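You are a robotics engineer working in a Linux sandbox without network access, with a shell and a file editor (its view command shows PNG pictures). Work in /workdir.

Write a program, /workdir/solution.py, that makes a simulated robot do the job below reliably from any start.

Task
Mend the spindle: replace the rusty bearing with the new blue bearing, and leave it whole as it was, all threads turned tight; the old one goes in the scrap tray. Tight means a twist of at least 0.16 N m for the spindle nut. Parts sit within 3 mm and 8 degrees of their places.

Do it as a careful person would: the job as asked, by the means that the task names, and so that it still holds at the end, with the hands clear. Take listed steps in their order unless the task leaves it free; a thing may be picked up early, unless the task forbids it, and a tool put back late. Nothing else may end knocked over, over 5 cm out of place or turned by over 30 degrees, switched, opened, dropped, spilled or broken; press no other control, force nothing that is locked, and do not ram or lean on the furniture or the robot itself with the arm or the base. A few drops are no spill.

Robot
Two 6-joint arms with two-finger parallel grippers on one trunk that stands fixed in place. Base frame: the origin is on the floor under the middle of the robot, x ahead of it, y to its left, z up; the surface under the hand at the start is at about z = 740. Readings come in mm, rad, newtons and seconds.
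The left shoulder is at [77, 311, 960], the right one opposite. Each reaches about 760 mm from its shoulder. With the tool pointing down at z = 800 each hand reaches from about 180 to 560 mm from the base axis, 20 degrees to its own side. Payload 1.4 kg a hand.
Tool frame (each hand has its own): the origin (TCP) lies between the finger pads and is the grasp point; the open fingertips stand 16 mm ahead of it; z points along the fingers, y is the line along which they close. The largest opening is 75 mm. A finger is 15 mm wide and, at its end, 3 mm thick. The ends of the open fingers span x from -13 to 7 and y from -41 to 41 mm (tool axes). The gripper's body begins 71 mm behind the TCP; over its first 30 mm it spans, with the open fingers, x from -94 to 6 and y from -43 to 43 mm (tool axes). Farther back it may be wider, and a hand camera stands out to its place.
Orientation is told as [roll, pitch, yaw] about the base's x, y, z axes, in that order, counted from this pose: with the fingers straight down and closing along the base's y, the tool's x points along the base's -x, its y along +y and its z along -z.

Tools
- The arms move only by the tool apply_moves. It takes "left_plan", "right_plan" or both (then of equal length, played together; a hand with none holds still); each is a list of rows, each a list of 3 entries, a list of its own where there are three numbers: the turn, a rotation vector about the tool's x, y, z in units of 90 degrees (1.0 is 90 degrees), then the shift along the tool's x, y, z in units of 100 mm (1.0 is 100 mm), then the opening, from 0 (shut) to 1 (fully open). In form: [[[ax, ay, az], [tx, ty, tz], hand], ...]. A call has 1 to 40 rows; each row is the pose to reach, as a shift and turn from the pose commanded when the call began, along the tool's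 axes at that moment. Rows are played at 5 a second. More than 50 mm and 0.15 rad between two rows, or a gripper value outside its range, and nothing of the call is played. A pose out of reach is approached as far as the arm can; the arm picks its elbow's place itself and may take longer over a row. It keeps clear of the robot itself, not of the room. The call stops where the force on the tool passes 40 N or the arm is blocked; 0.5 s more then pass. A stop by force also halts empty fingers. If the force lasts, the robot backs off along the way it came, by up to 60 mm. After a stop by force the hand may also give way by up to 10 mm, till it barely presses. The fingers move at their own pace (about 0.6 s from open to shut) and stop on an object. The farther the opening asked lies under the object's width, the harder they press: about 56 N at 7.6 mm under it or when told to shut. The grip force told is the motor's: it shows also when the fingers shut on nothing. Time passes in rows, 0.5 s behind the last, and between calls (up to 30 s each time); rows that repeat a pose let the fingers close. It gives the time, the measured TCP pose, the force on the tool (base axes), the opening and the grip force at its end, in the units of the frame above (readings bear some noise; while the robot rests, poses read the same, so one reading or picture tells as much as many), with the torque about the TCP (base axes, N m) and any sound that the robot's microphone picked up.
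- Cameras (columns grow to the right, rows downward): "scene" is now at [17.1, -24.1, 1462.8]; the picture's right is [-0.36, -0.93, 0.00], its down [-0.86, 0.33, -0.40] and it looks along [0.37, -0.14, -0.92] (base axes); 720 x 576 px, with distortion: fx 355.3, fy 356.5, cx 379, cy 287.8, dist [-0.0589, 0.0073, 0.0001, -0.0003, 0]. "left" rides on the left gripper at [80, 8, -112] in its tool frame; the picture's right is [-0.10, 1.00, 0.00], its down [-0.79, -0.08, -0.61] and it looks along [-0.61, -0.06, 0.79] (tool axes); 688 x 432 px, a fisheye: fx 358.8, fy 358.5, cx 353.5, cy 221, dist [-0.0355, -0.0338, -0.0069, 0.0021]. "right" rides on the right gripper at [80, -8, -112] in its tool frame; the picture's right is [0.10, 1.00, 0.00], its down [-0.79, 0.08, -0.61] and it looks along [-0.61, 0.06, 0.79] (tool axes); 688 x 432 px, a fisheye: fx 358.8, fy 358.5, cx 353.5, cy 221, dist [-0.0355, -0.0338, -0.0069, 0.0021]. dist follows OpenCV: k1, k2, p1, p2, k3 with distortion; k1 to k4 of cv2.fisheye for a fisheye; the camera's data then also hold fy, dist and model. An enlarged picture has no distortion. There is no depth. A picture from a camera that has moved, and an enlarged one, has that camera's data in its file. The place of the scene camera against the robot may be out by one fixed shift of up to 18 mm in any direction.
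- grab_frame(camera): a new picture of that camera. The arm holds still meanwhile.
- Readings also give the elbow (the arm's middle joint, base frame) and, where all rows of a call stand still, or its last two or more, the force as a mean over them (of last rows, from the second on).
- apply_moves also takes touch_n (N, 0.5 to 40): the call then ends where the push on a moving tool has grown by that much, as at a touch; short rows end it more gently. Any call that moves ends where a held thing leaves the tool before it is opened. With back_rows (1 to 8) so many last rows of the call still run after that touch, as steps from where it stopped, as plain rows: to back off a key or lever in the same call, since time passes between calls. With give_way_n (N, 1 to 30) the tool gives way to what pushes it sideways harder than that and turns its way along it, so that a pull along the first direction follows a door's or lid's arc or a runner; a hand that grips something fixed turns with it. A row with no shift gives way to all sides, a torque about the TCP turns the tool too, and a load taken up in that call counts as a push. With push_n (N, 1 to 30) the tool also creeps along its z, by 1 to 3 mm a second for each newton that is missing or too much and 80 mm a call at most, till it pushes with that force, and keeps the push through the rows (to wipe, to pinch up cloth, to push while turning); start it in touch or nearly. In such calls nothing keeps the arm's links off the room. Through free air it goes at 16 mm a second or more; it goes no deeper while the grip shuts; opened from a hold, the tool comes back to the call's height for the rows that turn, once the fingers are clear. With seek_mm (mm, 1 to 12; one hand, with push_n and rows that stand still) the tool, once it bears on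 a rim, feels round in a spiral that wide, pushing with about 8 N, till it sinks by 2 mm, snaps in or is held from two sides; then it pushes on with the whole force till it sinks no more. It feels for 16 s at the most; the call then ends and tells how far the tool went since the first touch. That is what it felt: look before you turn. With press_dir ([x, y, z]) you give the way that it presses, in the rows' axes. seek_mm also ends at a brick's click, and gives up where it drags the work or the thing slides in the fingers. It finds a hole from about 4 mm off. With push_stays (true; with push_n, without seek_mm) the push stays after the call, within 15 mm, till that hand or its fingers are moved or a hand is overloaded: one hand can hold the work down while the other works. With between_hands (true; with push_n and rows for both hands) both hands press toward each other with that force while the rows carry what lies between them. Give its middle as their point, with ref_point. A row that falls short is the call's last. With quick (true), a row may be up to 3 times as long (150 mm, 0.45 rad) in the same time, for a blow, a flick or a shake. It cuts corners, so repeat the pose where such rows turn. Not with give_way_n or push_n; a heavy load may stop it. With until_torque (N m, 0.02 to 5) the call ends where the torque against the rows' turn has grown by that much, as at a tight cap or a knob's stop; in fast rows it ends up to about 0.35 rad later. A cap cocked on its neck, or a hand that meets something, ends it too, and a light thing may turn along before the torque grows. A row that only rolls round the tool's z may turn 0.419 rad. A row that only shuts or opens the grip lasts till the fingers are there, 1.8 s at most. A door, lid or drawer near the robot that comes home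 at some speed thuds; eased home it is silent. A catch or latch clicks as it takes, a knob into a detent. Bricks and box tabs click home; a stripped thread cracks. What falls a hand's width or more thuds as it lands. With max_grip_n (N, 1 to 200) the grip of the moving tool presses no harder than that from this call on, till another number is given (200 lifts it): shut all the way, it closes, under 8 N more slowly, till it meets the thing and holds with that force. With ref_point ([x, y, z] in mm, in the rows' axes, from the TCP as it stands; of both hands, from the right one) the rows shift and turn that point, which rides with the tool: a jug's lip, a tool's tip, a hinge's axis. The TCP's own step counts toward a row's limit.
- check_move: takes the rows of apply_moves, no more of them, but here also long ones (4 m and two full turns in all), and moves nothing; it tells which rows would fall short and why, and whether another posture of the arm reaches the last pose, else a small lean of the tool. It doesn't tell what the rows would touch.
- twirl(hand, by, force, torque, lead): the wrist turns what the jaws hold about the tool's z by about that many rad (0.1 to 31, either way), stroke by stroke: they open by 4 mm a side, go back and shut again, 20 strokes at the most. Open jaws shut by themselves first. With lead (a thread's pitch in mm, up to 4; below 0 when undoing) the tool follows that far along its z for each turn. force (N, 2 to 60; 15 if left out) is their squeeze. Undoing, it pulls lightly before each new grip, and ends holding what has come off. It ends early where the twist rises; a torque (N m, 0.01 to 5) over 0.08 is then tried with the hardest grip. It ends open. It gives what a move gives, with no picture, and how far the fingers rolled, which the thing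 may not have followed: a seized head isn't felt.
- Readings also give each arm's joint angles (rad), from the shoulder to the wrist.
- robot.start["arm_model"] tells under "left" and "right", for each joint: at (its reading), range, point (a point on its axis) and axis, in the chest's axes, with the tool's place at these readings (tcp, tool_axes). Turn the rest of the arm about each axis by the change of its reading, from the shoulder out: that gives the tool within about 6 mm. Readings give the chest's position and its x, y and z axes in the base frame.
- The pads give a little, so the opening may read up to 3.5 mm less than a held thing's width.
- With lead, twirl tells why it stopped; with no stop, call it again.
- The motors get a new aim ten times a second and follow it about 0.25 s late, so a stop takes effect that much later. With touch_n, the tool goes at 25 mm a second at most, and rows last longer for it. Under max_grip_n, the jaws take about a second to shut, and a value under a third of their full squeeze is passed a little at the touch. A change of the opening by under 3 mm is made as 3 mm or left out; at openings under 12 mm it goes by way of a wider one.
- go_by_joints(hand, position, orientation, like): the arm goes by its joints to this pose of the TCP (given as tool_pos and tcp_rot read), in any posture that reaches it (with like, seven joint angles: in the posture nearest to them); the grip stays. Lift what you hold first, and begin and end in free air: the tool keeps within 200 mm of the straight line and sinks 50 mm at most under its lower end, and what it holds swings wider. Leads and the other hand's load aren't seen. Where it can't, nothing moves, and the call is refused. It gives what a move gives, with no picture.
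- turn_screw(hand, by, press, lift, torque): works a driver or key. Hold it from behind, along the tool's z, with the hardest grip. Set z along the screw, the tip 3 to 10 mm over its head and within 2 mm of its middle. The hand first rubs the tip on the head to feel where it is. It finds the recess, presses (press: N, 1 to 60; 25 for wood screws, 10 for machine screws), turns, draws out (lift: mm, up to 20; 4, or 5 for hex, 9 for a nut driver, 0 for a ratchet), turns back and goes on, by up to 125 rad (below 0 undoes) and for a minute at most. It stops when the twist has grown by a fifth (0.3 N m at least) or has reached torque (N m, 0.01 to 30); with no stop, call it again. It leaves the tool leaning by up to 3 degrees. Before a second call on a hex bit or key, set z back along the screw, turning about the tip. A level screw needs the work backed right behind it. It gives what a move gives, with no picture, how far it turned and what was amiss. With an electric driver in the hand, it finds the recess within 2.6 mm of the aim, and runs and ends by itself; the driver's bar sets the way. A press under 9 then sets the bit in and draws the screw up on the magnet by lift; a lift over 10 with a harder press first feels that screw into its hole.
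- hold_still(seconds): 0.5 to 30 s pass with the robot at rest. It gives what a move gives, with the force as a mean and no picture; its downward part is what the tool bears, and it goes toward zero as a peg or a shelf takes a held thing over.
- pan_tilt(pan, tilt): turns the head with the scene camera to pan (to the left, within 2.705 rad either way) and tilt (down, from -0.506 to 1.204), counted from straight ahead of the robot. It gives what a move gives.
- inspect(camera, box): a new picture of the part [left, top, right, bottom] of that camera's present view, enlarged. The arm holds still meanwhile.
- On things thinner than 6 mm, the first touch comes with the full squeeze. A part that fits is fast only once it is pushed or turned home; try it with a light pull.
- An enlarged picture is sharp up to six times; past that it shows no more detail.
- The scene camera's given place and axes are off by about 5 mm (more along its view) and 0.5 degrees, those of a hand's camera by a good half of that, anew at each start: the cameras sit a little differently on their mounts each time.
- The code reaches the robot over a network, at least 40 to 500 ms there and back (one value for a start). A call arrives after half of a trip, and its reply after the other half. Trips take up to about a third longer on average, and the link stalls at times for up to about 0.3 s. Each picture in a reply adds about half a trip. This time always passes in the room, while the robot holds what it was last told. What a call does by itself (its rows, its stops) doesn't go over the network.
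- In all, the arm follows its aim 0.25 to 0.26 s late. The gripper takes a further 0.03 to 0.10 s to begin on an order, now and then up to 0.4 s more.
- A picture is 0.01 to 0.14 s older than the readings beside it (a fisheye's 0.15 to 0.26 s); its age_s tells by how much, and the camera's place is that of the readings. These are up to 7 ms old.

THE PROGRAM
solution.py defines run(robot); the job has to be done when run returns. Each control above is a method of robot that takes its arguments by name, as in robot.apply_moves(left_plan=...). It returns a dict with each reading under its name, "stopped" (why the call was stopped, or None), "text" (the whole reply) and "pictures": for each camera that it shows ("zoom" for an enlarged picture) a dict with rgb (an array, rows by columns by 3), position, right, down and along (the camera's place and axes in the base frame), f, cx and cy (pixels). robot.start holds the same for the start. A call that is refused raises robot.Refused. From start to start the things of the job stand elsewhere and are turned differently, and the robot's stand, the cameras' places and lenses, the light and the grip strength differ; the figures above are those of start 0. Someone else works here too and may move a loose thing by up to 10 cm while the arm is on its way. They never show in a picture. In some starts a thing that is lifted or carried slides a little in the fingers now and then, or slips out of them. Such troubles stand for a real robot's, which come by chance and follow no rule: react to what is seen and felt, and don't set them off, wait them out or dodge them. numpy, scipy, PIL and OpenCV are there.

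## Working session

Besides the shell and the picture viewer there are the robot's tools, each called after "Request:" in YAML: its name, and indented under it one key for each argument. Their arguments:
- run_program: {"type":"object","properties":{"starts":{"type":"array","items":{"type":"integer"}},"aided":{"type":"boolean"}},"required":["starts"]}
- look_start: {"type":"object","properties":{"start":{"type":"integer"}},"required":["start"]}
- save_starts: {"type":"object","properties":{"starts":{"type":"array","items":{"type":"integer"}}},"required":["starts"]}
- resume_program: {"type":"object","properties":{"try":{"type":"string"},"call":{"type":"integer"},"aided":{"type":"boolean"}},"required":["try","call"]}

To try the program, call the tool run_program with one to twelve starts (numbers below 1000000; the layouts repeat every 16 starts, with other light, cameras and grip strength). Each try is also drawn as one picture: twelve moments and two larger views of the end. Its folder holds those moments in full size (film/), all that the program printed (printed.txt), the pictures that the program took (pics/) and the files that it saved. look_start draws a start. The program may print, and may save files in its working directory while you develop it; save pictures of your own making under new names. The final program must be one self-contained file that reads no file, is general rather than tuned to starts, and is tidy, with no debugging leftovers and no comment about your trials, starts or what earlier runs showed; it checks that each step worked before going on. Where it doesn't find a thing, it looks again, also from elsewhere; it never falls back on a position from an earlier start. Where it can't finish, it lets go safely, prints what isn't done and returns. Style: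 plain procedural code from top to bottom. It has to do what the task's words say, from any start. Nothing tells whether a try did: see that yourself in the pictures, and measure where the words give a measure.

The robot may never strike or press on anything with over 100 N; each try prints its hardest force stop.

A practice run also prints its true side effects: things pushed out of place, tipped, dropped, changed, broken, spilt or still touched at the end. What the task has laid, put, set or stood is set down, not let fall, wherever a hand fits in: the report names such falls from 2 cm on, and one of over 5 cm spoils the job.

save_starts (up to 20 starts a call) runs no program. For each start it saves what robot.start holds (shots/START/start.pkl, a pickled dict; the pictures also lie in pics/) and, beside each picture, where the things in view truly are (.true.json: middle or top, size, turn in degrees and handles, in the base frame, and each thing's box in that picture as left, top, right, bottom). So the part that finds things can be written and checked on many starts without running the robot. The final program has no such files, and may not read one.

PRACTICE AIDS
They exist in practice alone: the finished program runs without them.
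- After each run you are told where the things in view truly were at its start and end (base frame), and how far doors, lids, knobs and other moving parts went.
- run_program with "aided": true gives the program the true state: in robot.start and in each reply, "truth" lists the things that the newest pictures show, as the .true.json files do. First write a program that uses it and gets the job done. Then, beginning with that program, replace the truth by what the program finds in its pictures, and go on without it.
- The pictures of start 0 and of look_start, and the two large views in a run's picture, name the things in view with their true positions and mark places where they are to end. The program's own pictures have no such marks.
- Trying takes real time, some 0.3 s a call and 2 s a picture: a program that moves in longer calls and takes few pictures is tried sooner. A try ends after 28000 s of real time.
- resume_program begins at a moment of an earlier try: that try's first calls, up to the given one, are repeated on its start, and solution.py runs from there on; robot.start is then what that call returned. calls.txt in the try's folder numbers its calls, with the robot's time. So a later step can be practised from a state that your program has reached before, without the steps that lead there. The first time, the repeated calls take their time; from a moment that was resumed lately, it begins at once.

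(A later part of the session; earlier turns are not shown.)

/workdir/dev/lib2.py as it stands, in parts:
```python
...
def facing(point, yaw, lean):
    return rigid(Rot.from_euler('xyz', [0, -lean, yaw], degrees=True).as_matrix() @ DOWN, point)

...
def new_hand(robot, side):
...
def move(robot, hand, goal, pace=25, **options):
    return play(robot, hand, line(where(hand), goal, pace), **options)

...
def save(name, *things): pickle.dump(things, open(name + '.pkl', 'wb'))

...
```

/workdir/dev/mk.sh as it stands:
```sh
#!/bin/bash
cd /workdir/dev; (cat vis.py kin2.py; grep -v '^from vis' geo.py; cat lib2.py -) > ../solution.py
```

Request:
run_program:
  starts: [0,1,2,3,4,5,6,7]
  aided: true

```text
start 0: the program ran to its end; ended at 8 s after 8 calls; force stops 0; side effects: none; picture: runs/021_start0/film.png
truly, at the start (base frame, mm): blue bearing middle [273.0, 11.0, 746.0], turned 130.0 degrees; spindle housing middle [380.0, 50.0, 807.0], turned -90.0 degrees; belt pulley middle [380.0, 50.0, 841.0], turned -90.0 degrees; spindle nut middle [380.0, 50.0, 861.0], turned -90.0 degrees; scrap tray top [432.0, -107.0, 744.0], turned -133.0 degrees; scrap tray middle [432.0, -107.0, 753.0], turned -133.0 degrees
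truly, at the end (base frame, mm): blue bearing middle [273.0, 11.0, 746.0], turned 130.0 degrees; spindle housing middle [380.0, 50.0, 807.0], turned -90.0 degrees; belt pulley middle [380.0, 50.0, 841.0], turned -90.0 degrees; spindle nut middle [380.0, 50.0, 861.0], turned -90.0 degrees; scrap tray top [432.0, -107.0, 744.0], turned -133.0 degrees
   1.7 move    [ 250.   469.5 1023.9] [-0.3  0.4 19.8] F [-4. -4. -4.] T [ 0.09 -0.05  0.02] w 74.9 0.0 
   4.5 move    [ 245.5 -472.2 1026.2] [ -0.4   0.2 -19.9] F [-2.  3. -3.] T [-0.05  0.   -0.06] w 74.9 0.0 
dict_keys([]) clock: 6.1
left_tool_pos: [250.1, 469.9, 1024.0]
left_tcp_rot: [-0.005, 0.005, 0.347]
left_force: [-1.7, -1.7, -1.9]
left_wrist_torque: [0.07, -0.03, -0.01]
left_gripper_width: 74.9
left_grip_force: 0.2
left_joint angles: [-0.675, 0.11, 0.0, 1.536, 1.503, 1.567, -0.328]
left_elbow: [98.0, 330.9, 1221.9]
right_tool_pos: [245.8, -473.3, 1026.6]
right_tcp_rot: [-0.009, 0.003, -0.346]
right_force: [-1.2, 3.2, -2.3]
right_wrist_torque: [-0.07, -0.03, -0.04]
right_gripper_width: 74.9
right_grip_force: 0.0
right_joint angles: [-0.686, 0.101, 0.0, 1.534, 1.506, 1.58, -0.34]
right_elbow: [95.8, -330.0, 1223.1]
chest position: [-0.0, -0.1, 960.0]
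chest axes: [[1.0, 0.0, 0.0], [0.0, 1.0, 0.0], [0.0, 0.0, 1.0]]
head pan, tilt: [0.201, 1.051]
(579, 720, 3) {'position': array([  29.6,   15.4, 1470.6]), 'right': array([ 0.2 , -0.98,  0.  ]), 'down': array([-0.85, -0.17, -0.5 ]), 'along': array([ 0.49,  0.1 , -0.87]), 'f': 323.4, 'cx': 380.1, 'cy': 289.1, 'age_s': 0.039}
(579, 720, 3) {'position': array([  29.6,   15.4, 1470.6]), 'right': array([ 0.2 , -0.98,  0.  ]), 'down': array([-0.85, -0.17, -0.5 ]), 'along': array([ 0.49,  0.1 , -0.87]), 'f': 673.1, 'cx': 641.2, 'cy': 337.8, 'age_s': 0.037}
(579, 720, 3) {'position': array([  29.6,   15.4, 1470.6]), 'right': array([ 0.2 , -0.98,  0.  ]), 'down': array([-0.85, -0.17, -0.5 ]), 'along': array([ 0.49,  0.1 , -0.87]), 'f': 680.5, 'cx': 153.6, 'cy': 337.8, 'age_s': 0.035}
(579, 720, 3) {'position': array([  29.6,   15.4, 1470.6]), 'right': array([ 0.2 , -0.98,  0.  ]), 'down': array([-0.85, -0.17, -0.5 ]), 'along': array([ 0.49,  0.1 , -0.87]), 'f': 1053.1, 'cx': 417.5, 'cy': 264.4, 'age_s': 0.04}

start 1: the program crashed; ended at 2 s after 2 calls; force stops 0; side effects: none; picture: runs/021_start1/film.png
truly, at the start (base frame, mm): blue bearing middle [526.0, 247.0, 746.0], turned 56.0 degrees; spindle housing middle [430.0, 200.0, 807.0], turned -90.0 degrees; belt pulley middle [430.0, 200.0, 841.0], turned -90.0 degrees; spindle nut middle [430.0, 200.0, 861.0], turned -90.0 degrees; scrap tray top [510.0, -100.0, 744.0], turned -90.0 degrees; scrap tray middle [510.0, -100.0, 753.0], turned -90.0 degrees
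truly, at the end (base frame, mm): blue bearing middle [526.0, 247.0, 746.0], turned 56.0 degrees; spindle housing middle [430.0, 200.0, 807.0], turned -90.0 degrees; belt pulley middle [430.0, 200.0, 841.0], turned -90.0 degrees; spindle nut middle [430.0, 200.0, 861.0], turned -90.0 degrees; scrap tray top [510.0, -100.0, 744.0], turned -90.0 degrees; scrap tray middle [510.0, -100.0, 753.0], turned -90.0 degrees
   2.0 move    [ 249.2  468.5 1024.6] [ 0.   0.4 20. ] F [-2. -3. -3.] T [ 0.05 -0.01  0.09] w 75.0 0.0 
Traceback (most recent call last):
  File "solution.py", line 532, in run
    play(robot,h,line(w,raised(w,1025-w[2,3]),40)+line(raised(w,1025-w[2,3]),facing((250,s*470,1025),s*20,0),40))
    ~~~~^^^^^^^^^^^^^^^^^^^^^^^^^^^^^^^^^^^^^^^^^^^^^^^^^^^^^^^^^^^^^^^^^^^^^^^^^^^^^^^^^^^^^^^^^^^^^^^^^^^^^^^^^
  File "solution.py", line 390, in play
    reply = note(hand, robot.apply_moves(**{hand['side'] + '_plan': rows + rows[-1:] * rest}, **options))
                       ~~~~~~~~~~~~~~~~~^^^^^^^^^^^^^^^^^^^^^^^^^^^^^^^^^^^^^^^^^^^^^^^^^^^^^^^^^^^^^^^^
Refused: row 5 steps farther than a row can; nothing moved

start 2: the program crashed; ended at 2 s after 2 calls; force stops 0; side effects: none; picture: runs/021_start2/film.png
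truly, at the start (base frame, mm): blue bearing middle [427.0, 198.0, 746.0], turned 139.0 degrees; spindle housing middle [530.0, 200.0, 807.0], turned -90.0 degrees; belt pulley middle [530.0, 200.0, 841.0], turned -90.0 degrees; spindle nut middle [530.0, 200.0, 861.0], turned -90.0 degrees; scrap tray top [514.0, 55.0, 744.0], turned 179.0 degrees; scrap tray middle [514.0, 55.0, 753.0], turned 179.0 degrees
truly, at the end (base frame, mm): blue bearing middle [427.0, 198.0, 746.0], turned 139.0 degrees; spindle housing middle [530.0, 200.0, 807.0], turned -90.0 degrees; belt pulley middle [530.0, 200.0, 841.0], turned -90.0 degrees; spindle nut middle [530.0, 200.0, 861.0], turned -90.0 degrees; scrap tray top [514.0, 55.0, 744.0], turned 179.0 degrees; scrap tray middle [514.0, 55.0, 753.0], turned 179.0 degrees
   1.8 move    [ 251.3  473.6 1025. ] [ 0.3  0.3 20. ] F [-3. -3. -4.] T [ 0.04 -0.06  0.1 ] w 75.0 0.1 
Traceback (most recent call last):
  File "solution.py", line 532, in run
    play(robot,h,line(w,raised(w,1025-w[2,3]),40)+line(raised(w,1025-w[2,3]),facing((250,s*470,1025),s*20,0),40))
    ~~~~^^^^^^^^^^^^^^^^^^^^^^^^^^^^^^^^^^^^^^^^^^^^^^^^^^^^^^^^^^^^^^^^^^^^^^^^^^^^^^^^^^^^^^^^^^^^^^^^^^^^^^^^^
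  File "solution.py", line 390, in play
    reply = note(hand, robot.apply_moves(**{hand['side'] + '_plan': rows + rows[-1:] * rest}, **options))
                       ~~~~~~~~~~~~~~~~~^^^^^^^^^^^^^^^^^^^^^^^^^^^^^^^^^^^^^^^^^^^^^^^^^^^^^^^^^^^^^^^^
Refused: row 5 steps farther than a row can; nothing moved

start 3: the program crashed; ended at 2 s after 2 calls; force stops 0; side effects: none; picture: runs/021_start3/film.png
truly, at the start (base frame, mm): blue bearing middle [386.0, 203.0, 746.0], turned 63.0 degrees; spindle housing middle [480.0, 250.0, 807.0], turned -90.0 degrees; belt pulley middle [480.0, 250.0, 841.0], turned -90.0 degrees; spindle nut middle [480.0, 250.0, 861.0], turned -90.0 degrees; scrap tray top [516.0, 45.0, 744.0], turned -175.0 degrees; scrap tray middle [516.0, 45.0, 753.0], turned -175.0 degrees
truly, at the end (base frame, mm): blue bearing middle [386.0, 203.0, 746.0], turned 63.0 degrees; spindle housing middle [480.0, 250.0, 807.0], turned -90.0 degrees; belt pulley middle [480.0, 250.0, 841.0], turned -90.0 degrees; spindle nut middle [480.0, 250.0, 861.0], turned -90.0 degrees; scrap tray top [516.0, 45.0, 744.0], turned -175.0 degrees; scrap tray middle [516.0, 45.0, 753.0], turned -175.0 degrees
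   2.0 move    [ 251.3  469.9 1023.4] [-0.2  0.2 19.9] F [ 1. -1.  1.] T [0.01 0.01 0.02] w 75.0 0.0 
Traceback (most recent call last):
  File "solution.py", line 532, in run
    play(robot,h,line(w,raised(w,1025-w[2,3]),40)+line(raised(w,1025-w[2,3]),facing((250,s*470,1025),s*20,0),40))
    ~~~~^^^^^^^^^^^^^^^^^^^^^^^^^^^^^^^^^^^^^^^^^^^^^^^^^^^^^^^^^^^^^^^^^^^^^^^^^^^^^^^^^^^^^^^^^^^^^^^^^^^^^^^^^
  File "solution.py", line 390, in play
    reply = note(hand, robot.apply_moves(**{hand['side'] + '_plan': rows + rows[-1:] * rest}, **options))
                       ~~~~~~~~~~~~~~~~~^^^^^^^^^^^^^^^^^^^^^^^^^^^^^^^^^^^^^^^^^^^^^^^^^^^^^^^^^^^^^^^^
Refused: row 5 steps farther than a row can; nothing moved

start 4: the program ran to its end; ended at 8 s after 8 calls; force stops 0; side effects: none; picture: runs/021_start4/film.png
truly, at the start (base frame, mm): blue bearing middle [556.0, -224.0, 746.0], turned 163.0 degrees; spindle housing middle [530.0, 100.0, 807.0], turned -90.0 degrees; belt pulley middle [530.0, 100.0, 841.0], turned -90.0 degrees; spindle nut middle [530.0, 100.0, 861.0], turned -90.0 degrees; scrap tray top [385.0, -54.0, 744.0], turned -86.0 degrees; scrap tray middle [385.0, -54.0, 753.0], turned -86.0 degrees
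truly, at the end (base frame, mm): blue bearing middle [556.0, -224.0, 746.0], turned 163.0 degrees; spindle housing middle [530.0, 100.0, 807.0], turned -90.0 degrees; belt pulley middle [530.0, 100.0, 841.0], turned -90.0 degrees; spindle nut middle [530.0, 100.0, 861.0], turned -90.0 degrees; scrap tray top [385.0, -54.0, 744.0], turned -86.0 degrees
   1.7 move    [ 249.3  470.1 1024. ] [-0.3  0.4 19.8] F [-1. -1. -0.] T [ 0.05  0.   -0.04] w 75.1 0.0 
   4.4 move    [ 247.1 -470.8 1023.1] [ -0.7   0.4 -19.9] F [-2.  4. -4.] T [-0.1  -0.05 -0.03] w 75.1 0.0 
dict_keys([]) clock: 5.8
left_tool_pos: [249.2, 470.3, 1024.1]
left_tcp_rot: [-0.005, 0.007, 0.347]
left_force: [-0.6, -0.3, -1.4]
left_wrist_torque: [0.06, -0.01, -0.05]
left_gripper_width: 75.1
left_grip_force: 0.0
left_joint angles: [-0.679, 0.11, 0.0, 1.534, 1.506, 1.567, -0.332]
left_elbow: [98.0, 331.0, 1221.9]
right_tool_pos: [247.9, -471.6, 1022.8]
right_tcp_rot: [-0.011, 0.008, -0.349]
right_force: [-1.0, 1.8, -1.7]
right_wrist_torque: [-0.09, 0.01, -0.02]
right_gripper_width: 75.1
right_grip_force: 0.0
right_joint angles: [-0.675, 0.105, 0.0, 1.546, 1.494, 1.585, -0.328]
right_elbow: [96.9, -330.1, 1223.0]
chest position: [0.0, -0.0, 960.1]
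chest axes: [[1.0, 0.0, 0.0], [0.0, 1.0, 0.0], [0.0, 0.0, 1.0]]
head pan, tilt: [0.201, 1.051]
(579, 720, 3) {'position': array([  29.5,   15.4, 1470.6]), 'right': array([ 0.2 , -0.98,  0.  ]), 'down': array([-0.85, -0.17, -0.5 ]), 'along': array([ 0.49,  0.1 , -0.87]), 'f': 362.0, 'cx': 380.1, 'cy': 289.1, 'age_s': 0.038}
(579, 720, 3) {'position': array([  29.5,   15.4, 1470.6]), 'right': array([ 0.2 , -0.98,  0.  ]), 'down': array([-0.85, -0.17, -0.5 ]), 'along': array([ 0.49,  0.1 , -0.87]), 'f': 749.5, 'cx': 640.5, 'cy': 337.6, 'age_s': 0.052}
(579, 720, 3) {'position': array([  29.5,   15.4, 1470.6]), 'right': array([ 0.2 , -0.98,  0.  ]), 'down': array([-0.85, -0.17, -0.5 ]), 'along': array([ 0.49,  0.1 , -0.87]), 'f': 756.4, 'cx': 154.3, 'cy': 337.6, 'age_s': 0.028}
(579, 720, 3) {'position': array([  29.5,   15.4, 1470.6]), 'right': array([ 0.2 , -0.98,  0.  ]), 'down': array([-0.85, -0.17, -0.5 ]), 'along': array([ 0.49,  0.1 , -0.87]), 'f': 1164.3, 'cx': 417.4, 'cy': 264.4, 'age_s': 0.052}

start 5: the program ran to its end; ended at 10 s after 8 calls; force stops 0; side effects: none; picture: runs/021_start5/film.png
truly, at the start (base frame, mm): blue bearing middle [445.0, 32.0, 746.0], turned 136.0 degrees; spindle housing middle [380.0, 100.0, 807.0], turned -90.0 degrees; belt pulley middle [380.0, 100.0, 841.0], turned -90.0 degrees; spindle nut middle [380.0, 100.0, 861.0], turned -90.0 degrees; scrap tray top [460.0, -200.0, 744.0], turned -90.0 degrees; scrap tray middle [460.0, -200.0, 753.0], turned -90.0 degrees; spindle leaflet middle [642.0, 113.0, 873.0], turned -80.0 degrees
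truly, at the end (base frame, mm): blue bearing middle [445.0, 32.0, 746.0], turned 136.0 degrees; spindle housing middle [380.0, 100.0, 807.0], turned -90.0 degrees; belt pulley middle [380.0, 100.0, 841.0], turned -90.0 degrees; spindle nut middle [380.0, 100.0, 861.0], turned -90.0 degrees; scrap tray top [460.0, -200.0, 744.0], turned -90.0 degrees; scrap tray middle [460.0, -200.0, 753.0], turned -90.0 degrees
   2.7 move    [ 250.9  472.1 1022.7] [ 0.4  0.3 19.8] F [-4. -4. -3.] T [ 0.07 -0.04  0.05] w 74.9 0.1 
   5.7 move    [ 249.8 -472.1 1025.9] [ -0.1   0.1 -20.1] F [-3.  4. -4.] T [-0.09 -0.05 -0.09] w 74.9 0.0 
dict_keys([]) clock: 7.2
left_tool_pos: [251.0, 472.5, 1022.9]
left_tcp_rot: [0.009, 0.003, 0.345]
left_force: [-2.8, -3.0, -1.7]
left_wrist_torque: [0.08, 0.01, -0.01]
left_gripper_width: 74.9
left_grip_force: 0.1
left_joint angles: [-0.674, 0.113, 0.0, 1.536, 1.494, 1.58, -0.326]
left_elbow: [99.0, 331.0, 1222.1]
right_tool_pos: [249.6, -471.9, 1026.0]
right_tcp_rot: [0.0, 0.004, -0.353]
right_force: [-2.2, 2.2, -1.8]
right_wrist_torque: [-0.06, 0.0, -0.05]
right_gripper_width: 74.9
right_grip_force: 0.0
right_joint angles: [-0.681, 0.112, 0.0, 1.524, 1.508, 1.573, -0.328]
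right_elbow: [98.0, -331.1, 1222.2]
chest position: [0.1, 0.1, 960.1]
chest axes: [[1.0, 0.0, 0.0], [0.0, 1.0, 0.0], [0.0, 0.0, 1.0]]
head pan, tilt: [0.202, 1.052]
(579, 720, 3) {'position': array([  29.5,   15.5, 1470.6]), 'right': array([ 0.2 , -0.98,  0.  ]), 'down': array([-0.85, -0.17, -0.5 ]), 'along': array([ 0.49,  0.1 , -0.87]), 'f': 341.4, 'cx': 380.0, 'cy': 289.1, 'age_s': 0.037}
(579, 720, 3) {'position': array([  29.5,   15.5, 1470.6]), 'right': array([ 0.2 , -0.98,  0.  ]), 'down': array([-0.85, -0.17, -0.5 ]), 'along': array([ 0.49,  0.1 , -0.87]), 'f': 708.6, 'cx': 640.8, 'cy': 337.7, 'age_s': 0.043}
(579, 720, 3) {'position': array([  29.5,   15.5, 1470.6]), 'right': array([ 0.2 , -0.98,  0.  ]), 'down': array([-0.85, -0.17, -0.5 ]), 'along': array([ 0.49,  0.1 , -0.87]), 'f': 715.8, 'cx': 153.9, 'cy': 337.7, 'age_s': 0.039}
(579, 720, 3) {'position': array([  29.5,   15.5, 1470.6]), 'right': array([ 0.2 , -0.98,  0.  ]), 'down': array([-0.85, -0.17, -0.5 ]), 'along': array([ 0.49,  0.1 , -0.87]), 'f': 1104.7, 'cx': 417.4, 'cy': 264.5, 'age_s': 0.045}

start 6: the program ran to its end; ended at 8 s after 8 calls; force stops 0; side effects: none; picture: runs/021_start6/film.png
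truly, at the start (base frame, mm): blue bearing middle [349.0, 61.0, 746.0], turned 143.0 degrees; spindle housing middle [430.0, 150.0, 807.0], turned -90.0 degrees; belt pulley middle [430.0, 150.0, 841.0], turned -90.0 degrees; spindle nut middle [430.0, 150.0, 861.0], turned -90.0 degrees; scrap tray top [422.0, -117.0, 744.0], turned -13.0 degrees; scrap tray middle [422.0, -117.0, 753.0], turned -13.0 degrees
truly, at the end (base frame, mm): blue bearing middle [349.0, 61.0, 746.0], turned 143.0 degrees; spindle housing middle [430.0, 150.0, 807.0], turned -90.0 degrees; belt pulley middle [430.0, 150.0, 841.0], turned -90.0 degrees; spindle nut middle [430.0, 150.0, 861.0], turned -90.0 degrees; scrap tray top [422.0, -117.0, 744.0], turned -13.0 degrees
   2.4 move    [ 250.1  469.6 1025.8] [ 0.2 -0.  19.9] F [-4. -3. -3.] T [ 0.08 -0.01  0.08] w 75.0 0.0 
   5.5 move    [ 249.5 -471.6 1027.3] [ -0.6   0.6 -20.1] F [-4.  3. -5.] T [-0.04 -0.01 -0.07] w 75.0 0.1 
dict_keys([]) clock: 6.7
left_tool_pos: [250.3, 469.9, 1025.8]
left_tcp_rot: [0.003, -0.002, 0.349]
left_force: [-2.4, -2.6, -1.9]
left_wrist_torque: [0.05, 0.03, 0.03]
left_gripper_width: 75.0
left_grip_force: 0.1
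left_joint angles: [-0.672, 0.103, 0.0, 1.532, 1.501, 1.574, -0.325]
left_elbow: [97.2, 329.0, 1222.8]
right_tool_pos: [249.6, -471.8, 1027.4]
right_tcp_rot: [-0.012, 0.009, -0.351]
right_force: [-2.6, 2.0, -2.6]
right_wrist_torque: [-0.03, -0.01, -0.03]
right_gripper_width: 75.0
right_grip_force: 0.1
right_joint angles: [-0.674, 0.113, 0.0, 1.517, 1.515, 1.585, -0.323]
right_elbow: [98.9, -330.9, 1221.9]
chest position: [0.1, 0.2, 960.2]
chest axes: [[1.0, 0.0, 0.0], [0.0, 1.0, 0.0], [0.0, 0.0, 1.0]]
head pan, tilt: [0.201, 1.051]
(579, 720, 3) {'position': array([  29.5,   15.4, 1470.6]), 'right': array([ 0.2 , -0.98,  0.  ]), 'down': array([-0.85, -0.17, -0.5 ]), 'along': array([ 0.49,  0.1 , -0.87]), 'f': 294.6, 'cx': 380.0, 'cy': 289.1, 'age_s': 0.11}
(579, 720, 3) {'position': array([  29.5,   15.4, 1470.6]), 'right': array([ 0.2 , -0.98,  0.  ]), 'down': array([-0.85, -0.17, -0.5 ]), 'along': array([ 0.49,  0.1 , -0.87]), 'f': 614.8, 'cx': 641.6, 'cy': 337.9, 'age_s': 0.111}
(579, 720, 3) {'position': array([  29.5,   15.4, 1470.6]), 'right': array([ 0.2 , -0.98,  0.  ]), 'down': array([-0.85, -0.17, -0.5 ]), 'along': array([ 0.49,  0.1 , -0.87]), 'f': 622.5, 'cx': 152.9, 'cy': 338.0, 'age_s': 0.112}
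(579, 720, 3) {'position': array([  29.5,   15.4, 1470.6]), 'right': array([ 0.2 , -0.98,  0.  ]), 'down': array([-0.85, -0.17, -0.5 ]), 'along': array([ 0.49,  0.1 , -0.87]), 'f': 968.5, 'cx': 417.7, 'cy': 264.4, 'age_s': 0.103}

start 7: the program ran to its end; ended at 7 s after 8 calls; force stops 0; side effects: none; picture: runs/021_start7/film.png
truly, at the start (base frame, mm): blue bearing middle [507.0, -89.0, 746.0], turned -24.0 degrees; spindle housing middle [480.0, 200.0, 807.0], turned -90.0 degrees; belt pulley middle [480.0, 200.0, 841.0], turned -90.0 degrees; spindle nut middle [480.0, 200.0, 861.0], turned -90.0 degrees; scrap tray top [369.0, 81.0, 744.0], turned 84.0 degrees; scrap tray middle [369.0, 81.0, 753.0], turned 84.0 degrees
truly, at the end (base frame, mm): blue bearing middle [507.0, -89.0, 746.0], turned -24.0 degrees; spindle housing middle [480.0, 200.0, 807.0], turned -90.0 degrees; belt pulley middle [480.0, 200.0, 841.0], turned -90.0 degrees; spindle nut middle [480.0, 200.0, 861.0], turned -90.0 degrees; scrap tray top [369.0, 81.0, 744.0], turned 84.0 degrees
   1.7 move    [ 249.8  469.8 1023. ] [ 0.   0.2 19.9] F [-5. -2. -3.] T [ 0.06  0.   -0.05] w 75.0 0.0 
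   4.6 move    [ 247.5 -471.3 1024.2] [ -0.6   0.3 -19.8] F [-5.  4. -5.] T [-0.09 -0.02 -0.05] w 75.0 0.0 
dict_keys([]) clock: 5.8
left_tool_pos: [250.1, 469.8, 1023.9]
left_tcp_rot: [0.0, 0.002, 0.349]
left_force: [-3.5, -1.9, -1.5]
left_wrist_torque: [0.03, -0.02, 0.01]
left_gripper_width: 75.0
left_grip_force: 0.1
left_joint angles: [-0.674, 0.106, 0.0, 1.539, 1.497, 1.571, -0.323]
left_elbow: [97.1, 330.0, 1223.3]
right_tool_pos: [247.6, -471.5, 1024.5]
right_tcp_rot: [-0.012, 0.005, -0.346]
right_force: [-1.5, 3.2, -2.9]
right_wrist_torque: [-0.09, -0.02, -0.03]
right_gripper_width: 75.0
right_grip_force: 0.1
right_joint angles: [-0.675, 0.101, 0.0, 1.543, 1.497, 1.583, -0.33]
right_elbow: [95.9, -329.0, 1223.0]
chest position: [0.2, 0.1, 960.1]
chest axes: [[1.0, 0.0, 0.0], [0.0, 1.0, 0.0], [0.0, 0.0, 1.0]]
head pan, tilt: [0.201, 1.051]
(579, 720, 3) {'position': array([  29.6,   15.4, 1470.7]), 'right': array([ 0.2 , -0.98,  0.  ]), 'down': array([-0.85, -0.17, -0.5 ]), 'along': array([ 0.49,  0.1 , -0.87]), 'f': 294.5, 'cx': 380.0, 'cy': 289.1, 'age_s': 0.054}
(579, 720, 3) {'position': array([  29.6,   15.4, 1470.7]), 'right': array([ 0.2 , -0.98,  0.  ]), 'down': array([-0.85, -0.17, -0.5 ]), 'along': array([ 0.49,  0.1 , -0.87]), 'f': 614.7, 'cx': 641.6, 'cy': 337.9, 'age_s': 0.042}
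(579, 720, 3) {'position': array([  29.6,   15.4, 1470.7]), 'right': array([ 0.2 , -0.98,  0.  ]), 'down': array([-0.85, -0.17, -0.5 ]), 'along': array([ 0.49,  0.1 , -0.87]), 'f': 622.3, 'cx': 152.9, 'cy': 338.0, 'age_s': 0.03}
(579, 720, 3) {'position': array([  29.6,   15.4, 1470.7]), 'right': array([ 0.2 , -0.98,  0.  ]), 'down': array([-0.85, -0.17, -0.5 ]), 'along': array([ 0.49,  0.1 , -0.87]), 'f': 968.2, 'cx': 417.7, 'cy': 264.4, 'age_s': 0.048}
```

Request:
run_program:
  starts: [8,9,10,11,12,13,14,15]
  aided: true

```text
start 8: the program ran to its end; ended at 8 s after 8 calls; force stops 0; side effects: none; picture: runs/022_start8/film.png
truly, at the start (base frame, mm): blue bearing middle [319.0, 76.0, 746.0], turned 3.0 degrees; spindle housing middle [430.0, 150.0, 807.0], turned -90.0 degrees; belt pulley middle [430.0, 150.0, 841.0], turned -90.0 degrees; spindle nut middle [430.0, 150.0, 861.0], turned -90.0 degrees; scrap tray top [477.0, -2.0, 744.0], turned 113.0 degrees; scrap tray middle [477.0, -2.0, 753.0], turned 113.0 degrees
truly, at the end (base frame, mm): blue bearing middle [319.0, 76.0, 746.0], turned 3.0 degrees; spindle housing middle [430.0, 150.0, 807.0], turned -90.0 degrees; belt pulley middle [430.0, 150.0, 841.0], turned -90.0 degrees; spindle nut middle [430.0, 150.0, 861.0], turned -90.0 degrees; scrap tray top [477.0, -2.0, 744.0], turned 113.0 degrees
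   2.1 move    [ 252.1  471.8 1024.4] [-0.1  0.1 20. ] F [-0. -2. -0.] T [0.   0.03 0.04] w 75.1 0.1 
   5.2 move    [ 252.2 -468.7 1021.8] [  0.2   0.4 -19.6] F [-3.  4. -4.] T [-0.04 -0.03 -0.08] w 75.1 0.2 
dict_keys([]) clock: 6.3
left_tool_pos: [252.4, 471.3, 1024.6]
left_tcp_rot: [-0.002, 0.001, 0.347]
left_force: [-4.1, -2.8, -4.7]
left_wrist_torque: [0.06, -0.04, 0.01]
left_gripper_width: 75.1
left_grip_force: 0.1
left_joint angles: [-0.674, 0.117, 0.0, 1.525, 1.503, 1.571, -0.325]
left_elbow: [100.0, 331.9, 1221.9]
right_tool_pos: [252.3, -468.9, 1021.8]
right_tcp_rot: [0.004, 0.007, -0.344]
right_force: [-2.5, 3.0, -3.3]
right_wrist_torque: [-0.03, 0.0, -0.05]
right_gripper_width: 75.1
right_grip_force: 0.0
right_joint angles: [-0.667, 0.113, 0.0, 1.539, 1.496, 1.571, -0.323]
right_elbow: [99.1, -331.0, 1222.0]
chest position: [0.3, 0.0, 960.1]
chest axes: [[1.0, 0.0, 0.0], [0.0, 1.0, 0.0], [0.0, 0.0, 1.0]]
head pan, tilt: [0.199, 1.051]
(579, 720, 3) {'position': array([  29.6,   15.3, 1470.6]), 'right': array([ 0.2 , -0.98,  0.  ]), 'down': array([-0.85, -0.17, -0.5 ]), 'along': array([ 0.49,  0.1 , -0.87]), 'f': 320.9, 'cx': 380.1, 'cy': 289.1, 'age_s': 0.05}
(579, 720, 3) {'position': array([  29.6,   15.3, 1470.6]), 'right': array([ 0.2 , -0.98,  0.  ]), 'down': array([-0.85, -0.17, -0.5 ]), 'along': array([ 0.49,  0.1 , -0.87]), 'f': 667.9, 'cx': 641.2, 'cy': 337.7, 'age_s': 0.027}
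(579, 720, 3) {'position': array([  29.6,   15.3, 1470.6]), 'right': array([ 0.2 , -0.98,  0.  ]), 'down': array([-0.85, -0.17, -0.5 ]), 'along': array([ 0.49,  0.1 , -0.87]), 'f': 675.4, 'cx': 153.5, 'cy': 337.8, 'age_s': 0.054}
(579, 720, 3) {'position': array([  29.6,   15.3, 1470.6]), 'right': array([ 0.2 , -0.98,  0.  ]), 'down': array([-0.85, -0.17, -0.5 ]), 'along': array([ 0.49,  0.1 , -0.87]), 'f': 1045.8, 'cx': 417.5, 'cy': 264.5, 'age_s': 0.034}

start 9: the program ran to its end; ended at 7 s after 8 calls; force stops 0; side effects: none; picture: runs/022_start9/film.png
truly, at the start (base frame, mm): blue bearing middle [604.0, -10.0, 746.0], turned 144.0 degrees; spindle housing middle [530.0, 150.0, 807.0], turned -90.0 degrees; belt pulley middle [530.0, 150.0, 841.0], turned -90.0 degrees; spindle nut middle [530.0, 150.0, 861.0], turned -90.0 degrees; scrap tray top [452.0, -153.0, 744.0], turned 62.0 degrees; scrap tray middle [452.0, -153.0, 753.0], turned 62.0 degrees
truly, at the end (base frame, mm): blue bearing middle [604.0, -10.0, 746.0], turned 144.0 degrees; spindle housing middle [530.0, 150.0, 807.0], turned -90.0 degrees; belt pulley middle [530.0, 150.0, 841.0], turned -90.0 degrees; spindle nut middle [530.0, 150.0, 861.0], turned -90.0 degrees; scrap tray top [452.0, -153.0, 744.0], turned 62.0 degrees
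   1.6 move    [ 250.5  469.1 1023.7] [-0.4  0.3 20. ] F [ 0. -2. -2.] T [ 0.06  0.01 -0.08] w 75.0 0.1 
   4.4 move    [ 249.2 -471.2 1024.3] [ -0.5   0.8 -20. ] F [-4.  4. -4.] T [-0.07 -0.02 -0.06] w 75.0 0.1 
dict_keys([]) clock: 5.8
left_tool_pos: [250.5, 469.4, 1023.8]
left_tcp_rot: [-0.005, 0.006, 0.349]
left_force: [-2.0, -1.6, -2.4]
left_wrist_torque: [0.05, 0.01, -0.05]
left_gripper_width: 75.0
left_grip_force: 0.1
left_joint angles: [-0.674, 0.11, 0.0, 1.534, 1.503, 1.567, -0.325]
left_elbow: [97.9, 331.1, 1222.1]
right_tool_pos: [249.5, -471.6, 1024.5]
right_tcp_rot: [-0.011, 0.01, -0.349]
right_force: [-2.3, 2.3, -2.0]
right_wrist_torque: [-0.05, -0.01, -0.08]
right_gripper_width: 75.0
right_grip_force: 0.0
right_joint angles: [-0.674, 0.113, 0.0, 1.531, 1.504, 1.583, -0.325]
right_elbow: [99.0, -331.0, 1222.2]
chest position: [-0.0, 0.0, 959.9]
chest axes: [[1.0, 0.0, 0.0], [0.0, 1.0, 0.0], [0.0, 0.0, 1.0]]
head pan, tilt: [0.202, 1.051]
(579, 720, 3) {'position': array([  29.5,   15.5, 1470.6]), 'right': array([ 0.2 , -0.98,  0.  ]), 'down': array([-0.85, -0.17, -0.5 ]), 'along': array([ 0.49,  0.1 , -0.87]), 'f': 371.3, 'cx': 380.1, 'cy': 289.1, 'age_s': 0.083}
(579, 720, 3) {'position': array([  29.5,   15.5, 1470.6]), 'right': array([ 0.2 , -0.98,  0.  ]), 'down': array([-0.85, -0.17, -0.5 ]), 'along': array([ 0.49,  0.1 , -0.87]), 'f': 768.0, 'cx': 640.5, 'cy': 337.5, 'age_s': 0.087}
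(579, 720, 3) {'position': array([  29.5,   15.5, 1470.6]), 'right': array([ 0.2 , -0.98,  0.  ]), 'down': array([-0.85, -0.17, -0.5 ]), 'along': array([ 0.49,  0.1 , -0.87]), 'f': 774.5, 'cx': 154.5, 'cy': 337.6, 'age_s': 0.081}
(579, 720, 3) {'position': array([  29.5,   15.5, 1470.6]), 'right': array([ 0.2 , -0.98,  0.  ]), 'down': array([-0.85, -0.17, -0.5 ]), 'along': array([ 0.49,  0.1 , -0.87]), 'f': 1190.7, 'cx': 417.4, 'cy': 264.4, 'age_s': 0.074}

start 10: the program crashed; ended at 3 s after 2 calls; force stops 0; side effects: none; picture: runs/022_start10/film.png
truly, at the start (base frame, mm): blue bearing middle [307.0, 163.0, 746.0], turned 75.0 degrees; spindle housing middle [430.0, 150.0, 807.0], turned -90.0 degrees; belt pulley middle [430.0, 150.0, 841.0], turned -90.0 degrees; spindle nut middle [430.0, 150.0, 861.0], turned -90.0 degrees; scrap tray top [406.0, -132.0, 744.0], turned -153.0 degrees; scrap tray middle [406.0, -132.0, 753.0], turned -153.0 degrees
truly, at the end (base frame, mm): blue bearing middle [307.0, 163.0, 746.0], turned 75.0 degrees; spindle housing middle [430.0, 150.0, 807.0], turned -90.0 degrees; belt pulley middle [430.0, 150.0, 841.0], turned -90.0 degrees; spindle nut middle [430.0, 150.0, 861.0], turned -90.0 degrees; scrap tray top [406.0, -132.0, 744.0], turned -153.0 degrees; scrap tray middle [406.0, -132.0, 753.0], turned -153.0 degrees
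   2.7 move    [ 249.4  470.  1024.6] [-0.2  0.5 20.1] F [-5. -4. -4.] T [ 0.09 -0.03  0.06] w 75.0 0.0 
Traceback (most recent call last):
  File "solution.py", line 532, in run
    play(robot,h,line(w,raised(w,1025-w[2,3]),40)+line(raised(w,1025-w[2,3]),facing((250,s*470,1025),s*20,0),40))
    ~~~~^^^^^^^^^^^^^^^^^^^^^^^^^^^^^^^^^^^^^^^^^^^^^^^^^^^^^^^^^^^^^^^^^^^^^^^^^^^^^^^^^^^^^^^^^^^^^^^^^^^^^^^^^
  File "solution.py", line 390, in play
    reply = note(hand, robot.apply_moves(**{hand['side'] + '_plan': rows + rows[-1:] * rest}, **options))
                       ~~~~~~~~~~~~~~~~~^^^^^^^^^^^^^^^^^^^^^^^^^^^^^^^^^^^^^^^^^^^^^^^^^^^^^^^^^^^^^^^^
Refused: row 5 steps farther than a row can; nothing moved

start 11: the program crashed; ended at 2 s after 2 calls; force stops 0; side effects: none; picture: runs/022_start11/film.png
truly, at the start (base frame, mm): blue bearing middle [429.0, -46.0, 746.0], turned 80.0 degrees; spindle housing middle [530.0, 250.0, 807.0], turned -90.0 degrees; belt pulley middle [530.0, 250.0, 841.0], turned -90.0 degrees; spindle nut middle [530.0, 250.0, 861.0], turned -90.0 degrees; scrap tray top [449.0, 113.0, 744.0], turned -169.0 degrees; scrap tray middle [449.0, 113.0, 753.0], turned -169.0 degrees
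truly, at the end (base frame, mm): blue bearing middle [429.0, -46.0, 746.0], turned 80.0 degrees; spindle housing middle [530.0, 250.0, 807.0], turned -90.0 degrees; belt pulley middle [530.0, 250.0, 841.0], turned -90.0 degrees; spindle nut middle [530.0, 250.0, 861.0], turned -90.0 degrees; scrap tray top [449.0, 113.0, 744.0], turned -169.0 degrees; scrap tray middle [449.0, 113.0, 753.0], turned -169.0 degrees
   1.9 move    [ 248.2  470.6 1024.3] [ 0.2  0.3 20.1] F [-4. -3. -4.] T [ 0.02 -0.03  0.07] w 74.9 0.1 
Traceback (most recent call last):
  File "solution.py", line 532, in run
    play(robot,h,line(w,raised(w,1025-w[2,3]),40)+line(raised(w,1025-w[2,3]),facing((250,s*470,1025),s*20,0),40))
    ~~~~^^^^^^^^^^^^^^^^^^^^^^^^^^^^^^^^^^^^^^^^^^^^^^^^^^^^^^^^^^^^^^^^^^^^^^^^^^^^^^^^^^^^^^^^^^^^^^^^^^^^^^^^^
  File "solution.py", line 390, in play
    reply = note(hand, robot.apply_moves(**{hand['side'] + '_plan': rows + rows[-1:] * rest}, **options))
                       ~~~~~~~~~~~~~~~~~^^^^^^^^^^^^^^^^^^^^^^^^^^^^^^^^^^^^^^^^^^^^^^^^^^^^^^^^^^^^^^^^
Refused: row 5 steps farther than a row can; nothing moved

start 12: the program crashed; ended at 2 s after 2 calls; force stops 0; side effects: none; picture: runs/022_start12/film.png
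truly, at the start (base frame, mm): blue bearing middle [509.0, -71.0, 746.0], turned -77.0 degrees; spindle housing middle [480.0, 200.0, 807.0], turned -90.0 degrees; belt pulley middle [480.0, 200.0, 841.0], turned -90.0 degrees; spindle nut middle [480.0, 200.0, 861.0], turned -90.0 degrees; scrap tray top [361.0, 125.0, 744.0], turned -53.0 degrees
truly, at the end (base frame, mm): blue bearing middle [509.0, -71.0, 746.0], turned -77.0 degrees; spindle housing middle [480.0, 200.0, 807.0], turned -90.0 degrees; belt pulley middle [480.0, 200.0, 841.0], turned -90.0 degrees; spindle nut middle [480.0, 200.0, 861.0], turned -90.0 degrees; scrap tray top [361.0, 125.0, 744.0], turned -53.0 degrees
   1.9 move    [ 250.3  469.3 1023.8] [-0.2  0.3 20. ] F [-4. -3. -4.] T [ 0.07 -0.01 -0.02] w 75.0 0.2 
Traceback (most recent call last):
  File "solution.py", line 532, in run
    play(robot,h,line(w,raised(w,1025-w[2,3]),40)+line(raised(w,1025-w[2,3]),facing((250,s*470,1025),s*20,0),40))
    ~~~~^^^^^^^^^^^^^^^^^^^^^^^^^^^^^^^^^^^^^^^^^^^^^^^^^^^^^^^^^^^^^^^^^^^^^^^^^^^^^^^^^^^^^^^^^^^^^^^^^^^^^^^^^
  File "solution.py", line 390, in play
    reply = note(hand, robot.apply_moves(**{hand['side'] + '_plan': rows + rows[-1:] * rest}, **options))
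                       ~~~~~~~~~~~~~~~~~^^^^^^^^^^^^^^^^^^^^^^^^^^^^^^^^^^^^^^^^^^^^^^^^^^^^^^^^^^^^^^^^
Refused: row 5 steps farther than a row can; nothing moved

start 13: the program ran to its end; ended at 8 s after 8 calls; force stops 0; side effects: none; picture: runs/022_start13/film.png
truly, at the start (base frame, mm): blue bearing middle [317.0, -33.0, 746.0], turned 10.0 degrees; spindle housing middle [430.0, 50.0, 807.0], turned -90.0 degrees; belt pulley middle [430.0, 50.0, 841.0], turned -90.0 degrees; spindle nut middle [430.0, 50.0, 861.0], turned -90.0 degrees; scrap tray top [494.0, -81.0, 744.0], turned -13.0 degrees; scrap tray middle [494.0, -81.0, 753.0], turned -13.0 degrees
truly, at the end (base frame, mm): blue bearing middle [317.0, -33.0, 746.0], turned 10.0 degrees; spindle housing middle [430.0, 50.0, 807.0], turned -90.0 degrees; belt pulley middle [430.0, 50.0, 841.0], turned -90.0 degrees; spindle nut middle [430.0, 50.0, 861.0], turned -90.0 degrees; scrap tray top [494.0, -81.0, 744.0], turned -13.0 degrees
   2.8 move    [ 248.   470.7 1024.3] [ 0.7  0.5 19.5] F [-4. -5. -4.] T [ 0.03 -0.01  0.08] w 75.0 0.0 
   5.5 move    [ 249.1 -469.2 1023.6] [ -0.1   0.3 -20. ] F [-3.  4. -3.] T [-0.1   0.   -0.09] w 75.0 0.1 
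dict_keys([]) clock: 7.1
left_tool_pos: [248.5, 471.1, 1024.3]
left_tcp_rot: [0.012, 0.009, 0.342]
left_force: [-1.7, -1.9, -1.7]
left_wrist_torque: [0.08, 0.02, 0.01]
left_gripper_width: 75.0
left_grip_force: 0.1
left_joint angles: [-0.672, 0.106, 0.0, 1.539, 1.501, 1.585, -0.33]
left_elbow: [98.0, 330.0, 1223.0]
right_tool_pos: [249.4, -469.6, 1023.5]
right_tcp_rot: [-0.004, 0.004, -0.349]
right_force: [-1.9, 2.7, -3.0]
right_wrist_torque: [-0.08, 0.02, -0.04]
right_gripper_width: 75.0
right_grip_force: 0.1
right_joint angles: [-0.674, 0.103, 0.0, 1.545, 1.496, 1.574, -0.325]
right_elbow: [96.9, -329.1, 1223.0]
chest position: [-0.1, -0.0, 960.1]
chest axes: [[1.0, 0.0, 0.0], [0.0, 1.0, 0.0], [0.0, 0.0, 1.0]]
head pan, tilt: [0.201, 1.051]
(579, 720, 3) {'position': array([  29.6,   15.4, 1470.6]), 'right': array([ 0.2 , -0.98,  0.  ]), 'down': array([-0.85, -0.17, -0.5 ]), 'along': array([ 0.49,  0.1 , -0.87]), 'f': 346.8, 'cx': 380.1, 'cy': 289.1, 'age_s': 0.036}
(579, 720, 3) {'position': array([  29.6,   15.4, 1470.6]), 'right': array([ 0.2 , -0.98,  0.  ]), 'down': array([-0.85, -0.17, -0.5 ]), 'along': array([ 0.49,  0.1 , -0.87]), 'f': 719.5, 'cx': 640.8, 'cy': 337.6, 'age_s': 0.023}
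(579, 720, 3) {'position': array([  29.6,   15.4, 1470.6]), 'right': array([ 0.2 , -0.98,  0.  ]), 'down': array([-0.85, -0.17, -0.5 ]), 'along': array([ 0.49,  0.1 , -0.87]), 'f': 726.4, 'cx': 154.0, 'cy': 337.7, 'age_s': 0.046}
(579, 720, 3) {'position': array([  29.6,   15.4, 1470.6]), 'right': array([ 0.2 , -0.98,  0.  ]), 'down': array([-0.85, -0.17, -0.5 ]), 'along': array([ 0.49,  0.1 , -0.87]), 'f': 1120.3, 'cx': 417.4, 'cy': 264.5, 'age_s': 0.023}

start 14: the program crashed; ended at 2 s after 2 calls; force stops 0; side effects: none; picture: runs/022_start14/film.png
truly, at the start (base frame, mm): blue bearing middle [417.0, 10.0, 746.0], turned 9.0 degrees; spindle housing middle [480.0, 200.0, 807.0], turned -90.0 degrees; belt pulley middle [480.0, 200.0, 841.0], turned -90.0 degrees; spindle nut middle [480.0, 200.0, 861.0], turned -90.0 degrees; scrap tray top [560.0, -100.0, 744.0], turned -90.0 degrees; scrap tray middle [560.0, -100.0, 753.0], turned -90.0 degrees
truly, at the end (base frame, mm): blue bearing middle [417.0, 10.0, 746.0], turned 9.0 degrees; spindle housing middle [480.0, 200.0, 807.0], turned -90.0 degrees; belt pulley middle [480.0, 200.0, 841.0], turned -90.0 degrees; spindle nut middle [480.0, 200.0, 861.0], turned -90.0 degrees; scrap tray top [560.0, -100.0, 744.0], turned -90.0 degrees; scrap tray middle [560.0, -100.0, 753.0], turned -90.0 degrees
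   1.7 move    [ 249.9  469.4 1023.2] [-0.2  0.6 20. ] F [-5. -1. -3.] T [ 0.05  0.03 -0.09] w 75.0 0.1 
Traceback (most recent call last):
  File "solution.py", line 532, in run
    play(robot,h,line(w,raised(w,1025-w[2,3]),40)+line(raised(w,1025-w[2,3]),facing((250,s*470,1025),s*20,0),40))
    ~~~~^^^^^^^^^^^^^^^^^^^^^^^^^^^^^^^^^^^^^^^^^^^^^^^^^^^^^^^^^^^^^^^^^^^^^^^^^^^^^^^^^^^^^^^^^^^^^^^^^^^^^^^^^
  File "solution.py", line 390, in play
    reply = note(hand, robot.apply_moves(**{hand['side'] + '_plan': rows + rows[-1:] * rest}, **options))
                       ~~~~~~~~~~~~~~~~~^^^^^^^^^^^^^^^^^^^^^^^^^^^^^^^^^^^^^^^^^^^^^^^^^^^^^^^^^^^^^^^^
Refused: row 5 steps farther than a row can; nothing moved

start 15: the program ran to its end; ended at 9 s after 8 calls; force stops 0; side effects: none; picture: runs/022_start15/film.png
truly, at the start (base frame, mm): blue bearing middle [358.0, -95.0, 746.0], turned -135.0 degrees; spindle housing middle [430.0, 100.0, 807.0], turned -90.0 degrees; belt pulley middle [430.0, 100.0, 841.0], turned -90.0 degrees; spindle nut middle [430.0, 100.0, 861.0], turned -90.0 degrees; scrap tray top [510.0, -200.0, 744.0], turned -90.0 degrees; scrap tray middle [510.0, -200.0, 753.0], turned -90.0 degrees
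truly, at the end (base frame, mm): blue bearing middle [358.0, -95.0, 746.0], turned -135.0 degrees; spindle housing middle [430.0, 100.0, 807.0], turned -90.0 degrees; belt pulley middle [430.0, 100.0, 841.0], turned -90.0 degrees; spindle nut middle [430.0, 100.0, 861.0], turned -90.0 degrees; scrap tray top [510.0, -200.0, 744.0], turned -90.0 degrees
   1.7 move    [ 250.5  469.6 1023.6] [-0.1  0.5 20.1] F [-5. -4. -4.] T [ 0.06 -0.02 -0.09] w 75.0 0.0 
   4.6 move    [ 248.7 -474.3 1024.5] [ -0.6   0.2 -19.9] F [-1.  1. -1.] T [-0.06 -0.04 -0.05] w 75.0 0.1 
dict_keys([]) clock: 6.1
left_tool_pos: [250.1, 470.5, 1023.5]
left_tcp_rot: [0.0, 0.007, 0.353]
left_force: [-2.3, -1.7, -1.7]
left_wrist_torque: [0.06, 0.02, -0.05]
left_gripper_width: 75.0
left_grip_force: 0.0
left_joint angles: [-0.675, 0.112, 0.0, 1.534, 1.503, 1.573, -0.323]
left_elbow: [99.0, 331.0, 1221.9]
right_tool_pos: [248.7, -474.5, 1024.6]
right_tcp_rot: [-0.012, 0.002, -0.349]
right_force: [-2.2, 2.7, -3.2]
right_wrist_torque: [-0.08, -0.04, -0.01]
right_gripper_width: 75.0
right_grip_force: 0.0
right_joint angles: [-0.682, 0.11, 0.0, 1.532, 1.497, 1.583, -0.335]
right_elbow: [98.0, -331.0, 1222.2]
chest position: [-0.0, -0.1, 959.9]
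chest axes: [[1.0, 0.0, 0.0], [0.0, 1.0, 0.0], [0.0, 0.0, 1.0]]
head pan, tilt: [0.199, 1.051]
(579, 720, 3) {'position': array([  29.6,   15.3, 1470.6]), 'right': array([ 0.2 , -0.98,  0.  ]), 'down': array([-0.85, -0.17, -0.5 ]), 'along': array([ 0.49,  0.1 , -0.87]), 'f': 341.8, 'cx': 380.0, 'cy': 289.1, 'age_s': 0.119}
(579, 720, 3) {'position': array([  29.6,   15.3, 1470.6]), 'right': array([ 0.2 , -0.98,  0.  ]), 'down': array([-0.85, -0.17, -0.5 ]), 'along': array([ 0.49,  0.1 , -0.87]), 'f': 709.4, 'cx': 640.8, 'cy': 337.7, 'age_s': 0.117}
(579, 720, 3) {'position': array([  29.6,   15.3, 1470.6]), 'right': array([ 0.2 , -0.98,  0.  ]), 'down': array([-0.85, -0.17, -0.5 ]), 'along': array([ 0.49,  0.1 , -0.87]), 'f': 716.5, 'cx': 153.9, 'cy': 337.7, 'age_s': 0.109}
(579, 720, 3) {'position': array([  29.6,   15.3, 1470.6]), 'right': array([ 0.2 , -0.98,  0.  ]), 'down': array([-0.85, -0.17, -0.5 ]), 'along': array([ 0.49,  0.1 , -0.87]), 'f': 1105.8, 'cx': 417.4, 'cy': 264.5, 'age_s': 0.117}
```

```bash
cd /workdir/dev; ./mk.sh <<'E'
def run(robot):
    for side,s in (('left',1),('right',-1)):
        h=new_hand(robot,side)
        move(robot,h,facing((250,s*470,1025),s*20,0),30,quiet=True)
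    r=robot.pan_tilt(pan=0.2,tilt=1.05)
    pics=[robot.grab_frame(camera='scene')['pictures']['scene']]
    for box in ((0,0,720,576),(60,120,420,408),(300,120,660,408),(240,200,480,392)):
        pics.append(robot.inspect(camera='scene',box=list(box))['pictures']['zoom'])
    save('survey',pics,robot.start.get('truth'))
E
```

```text
(no output)
```

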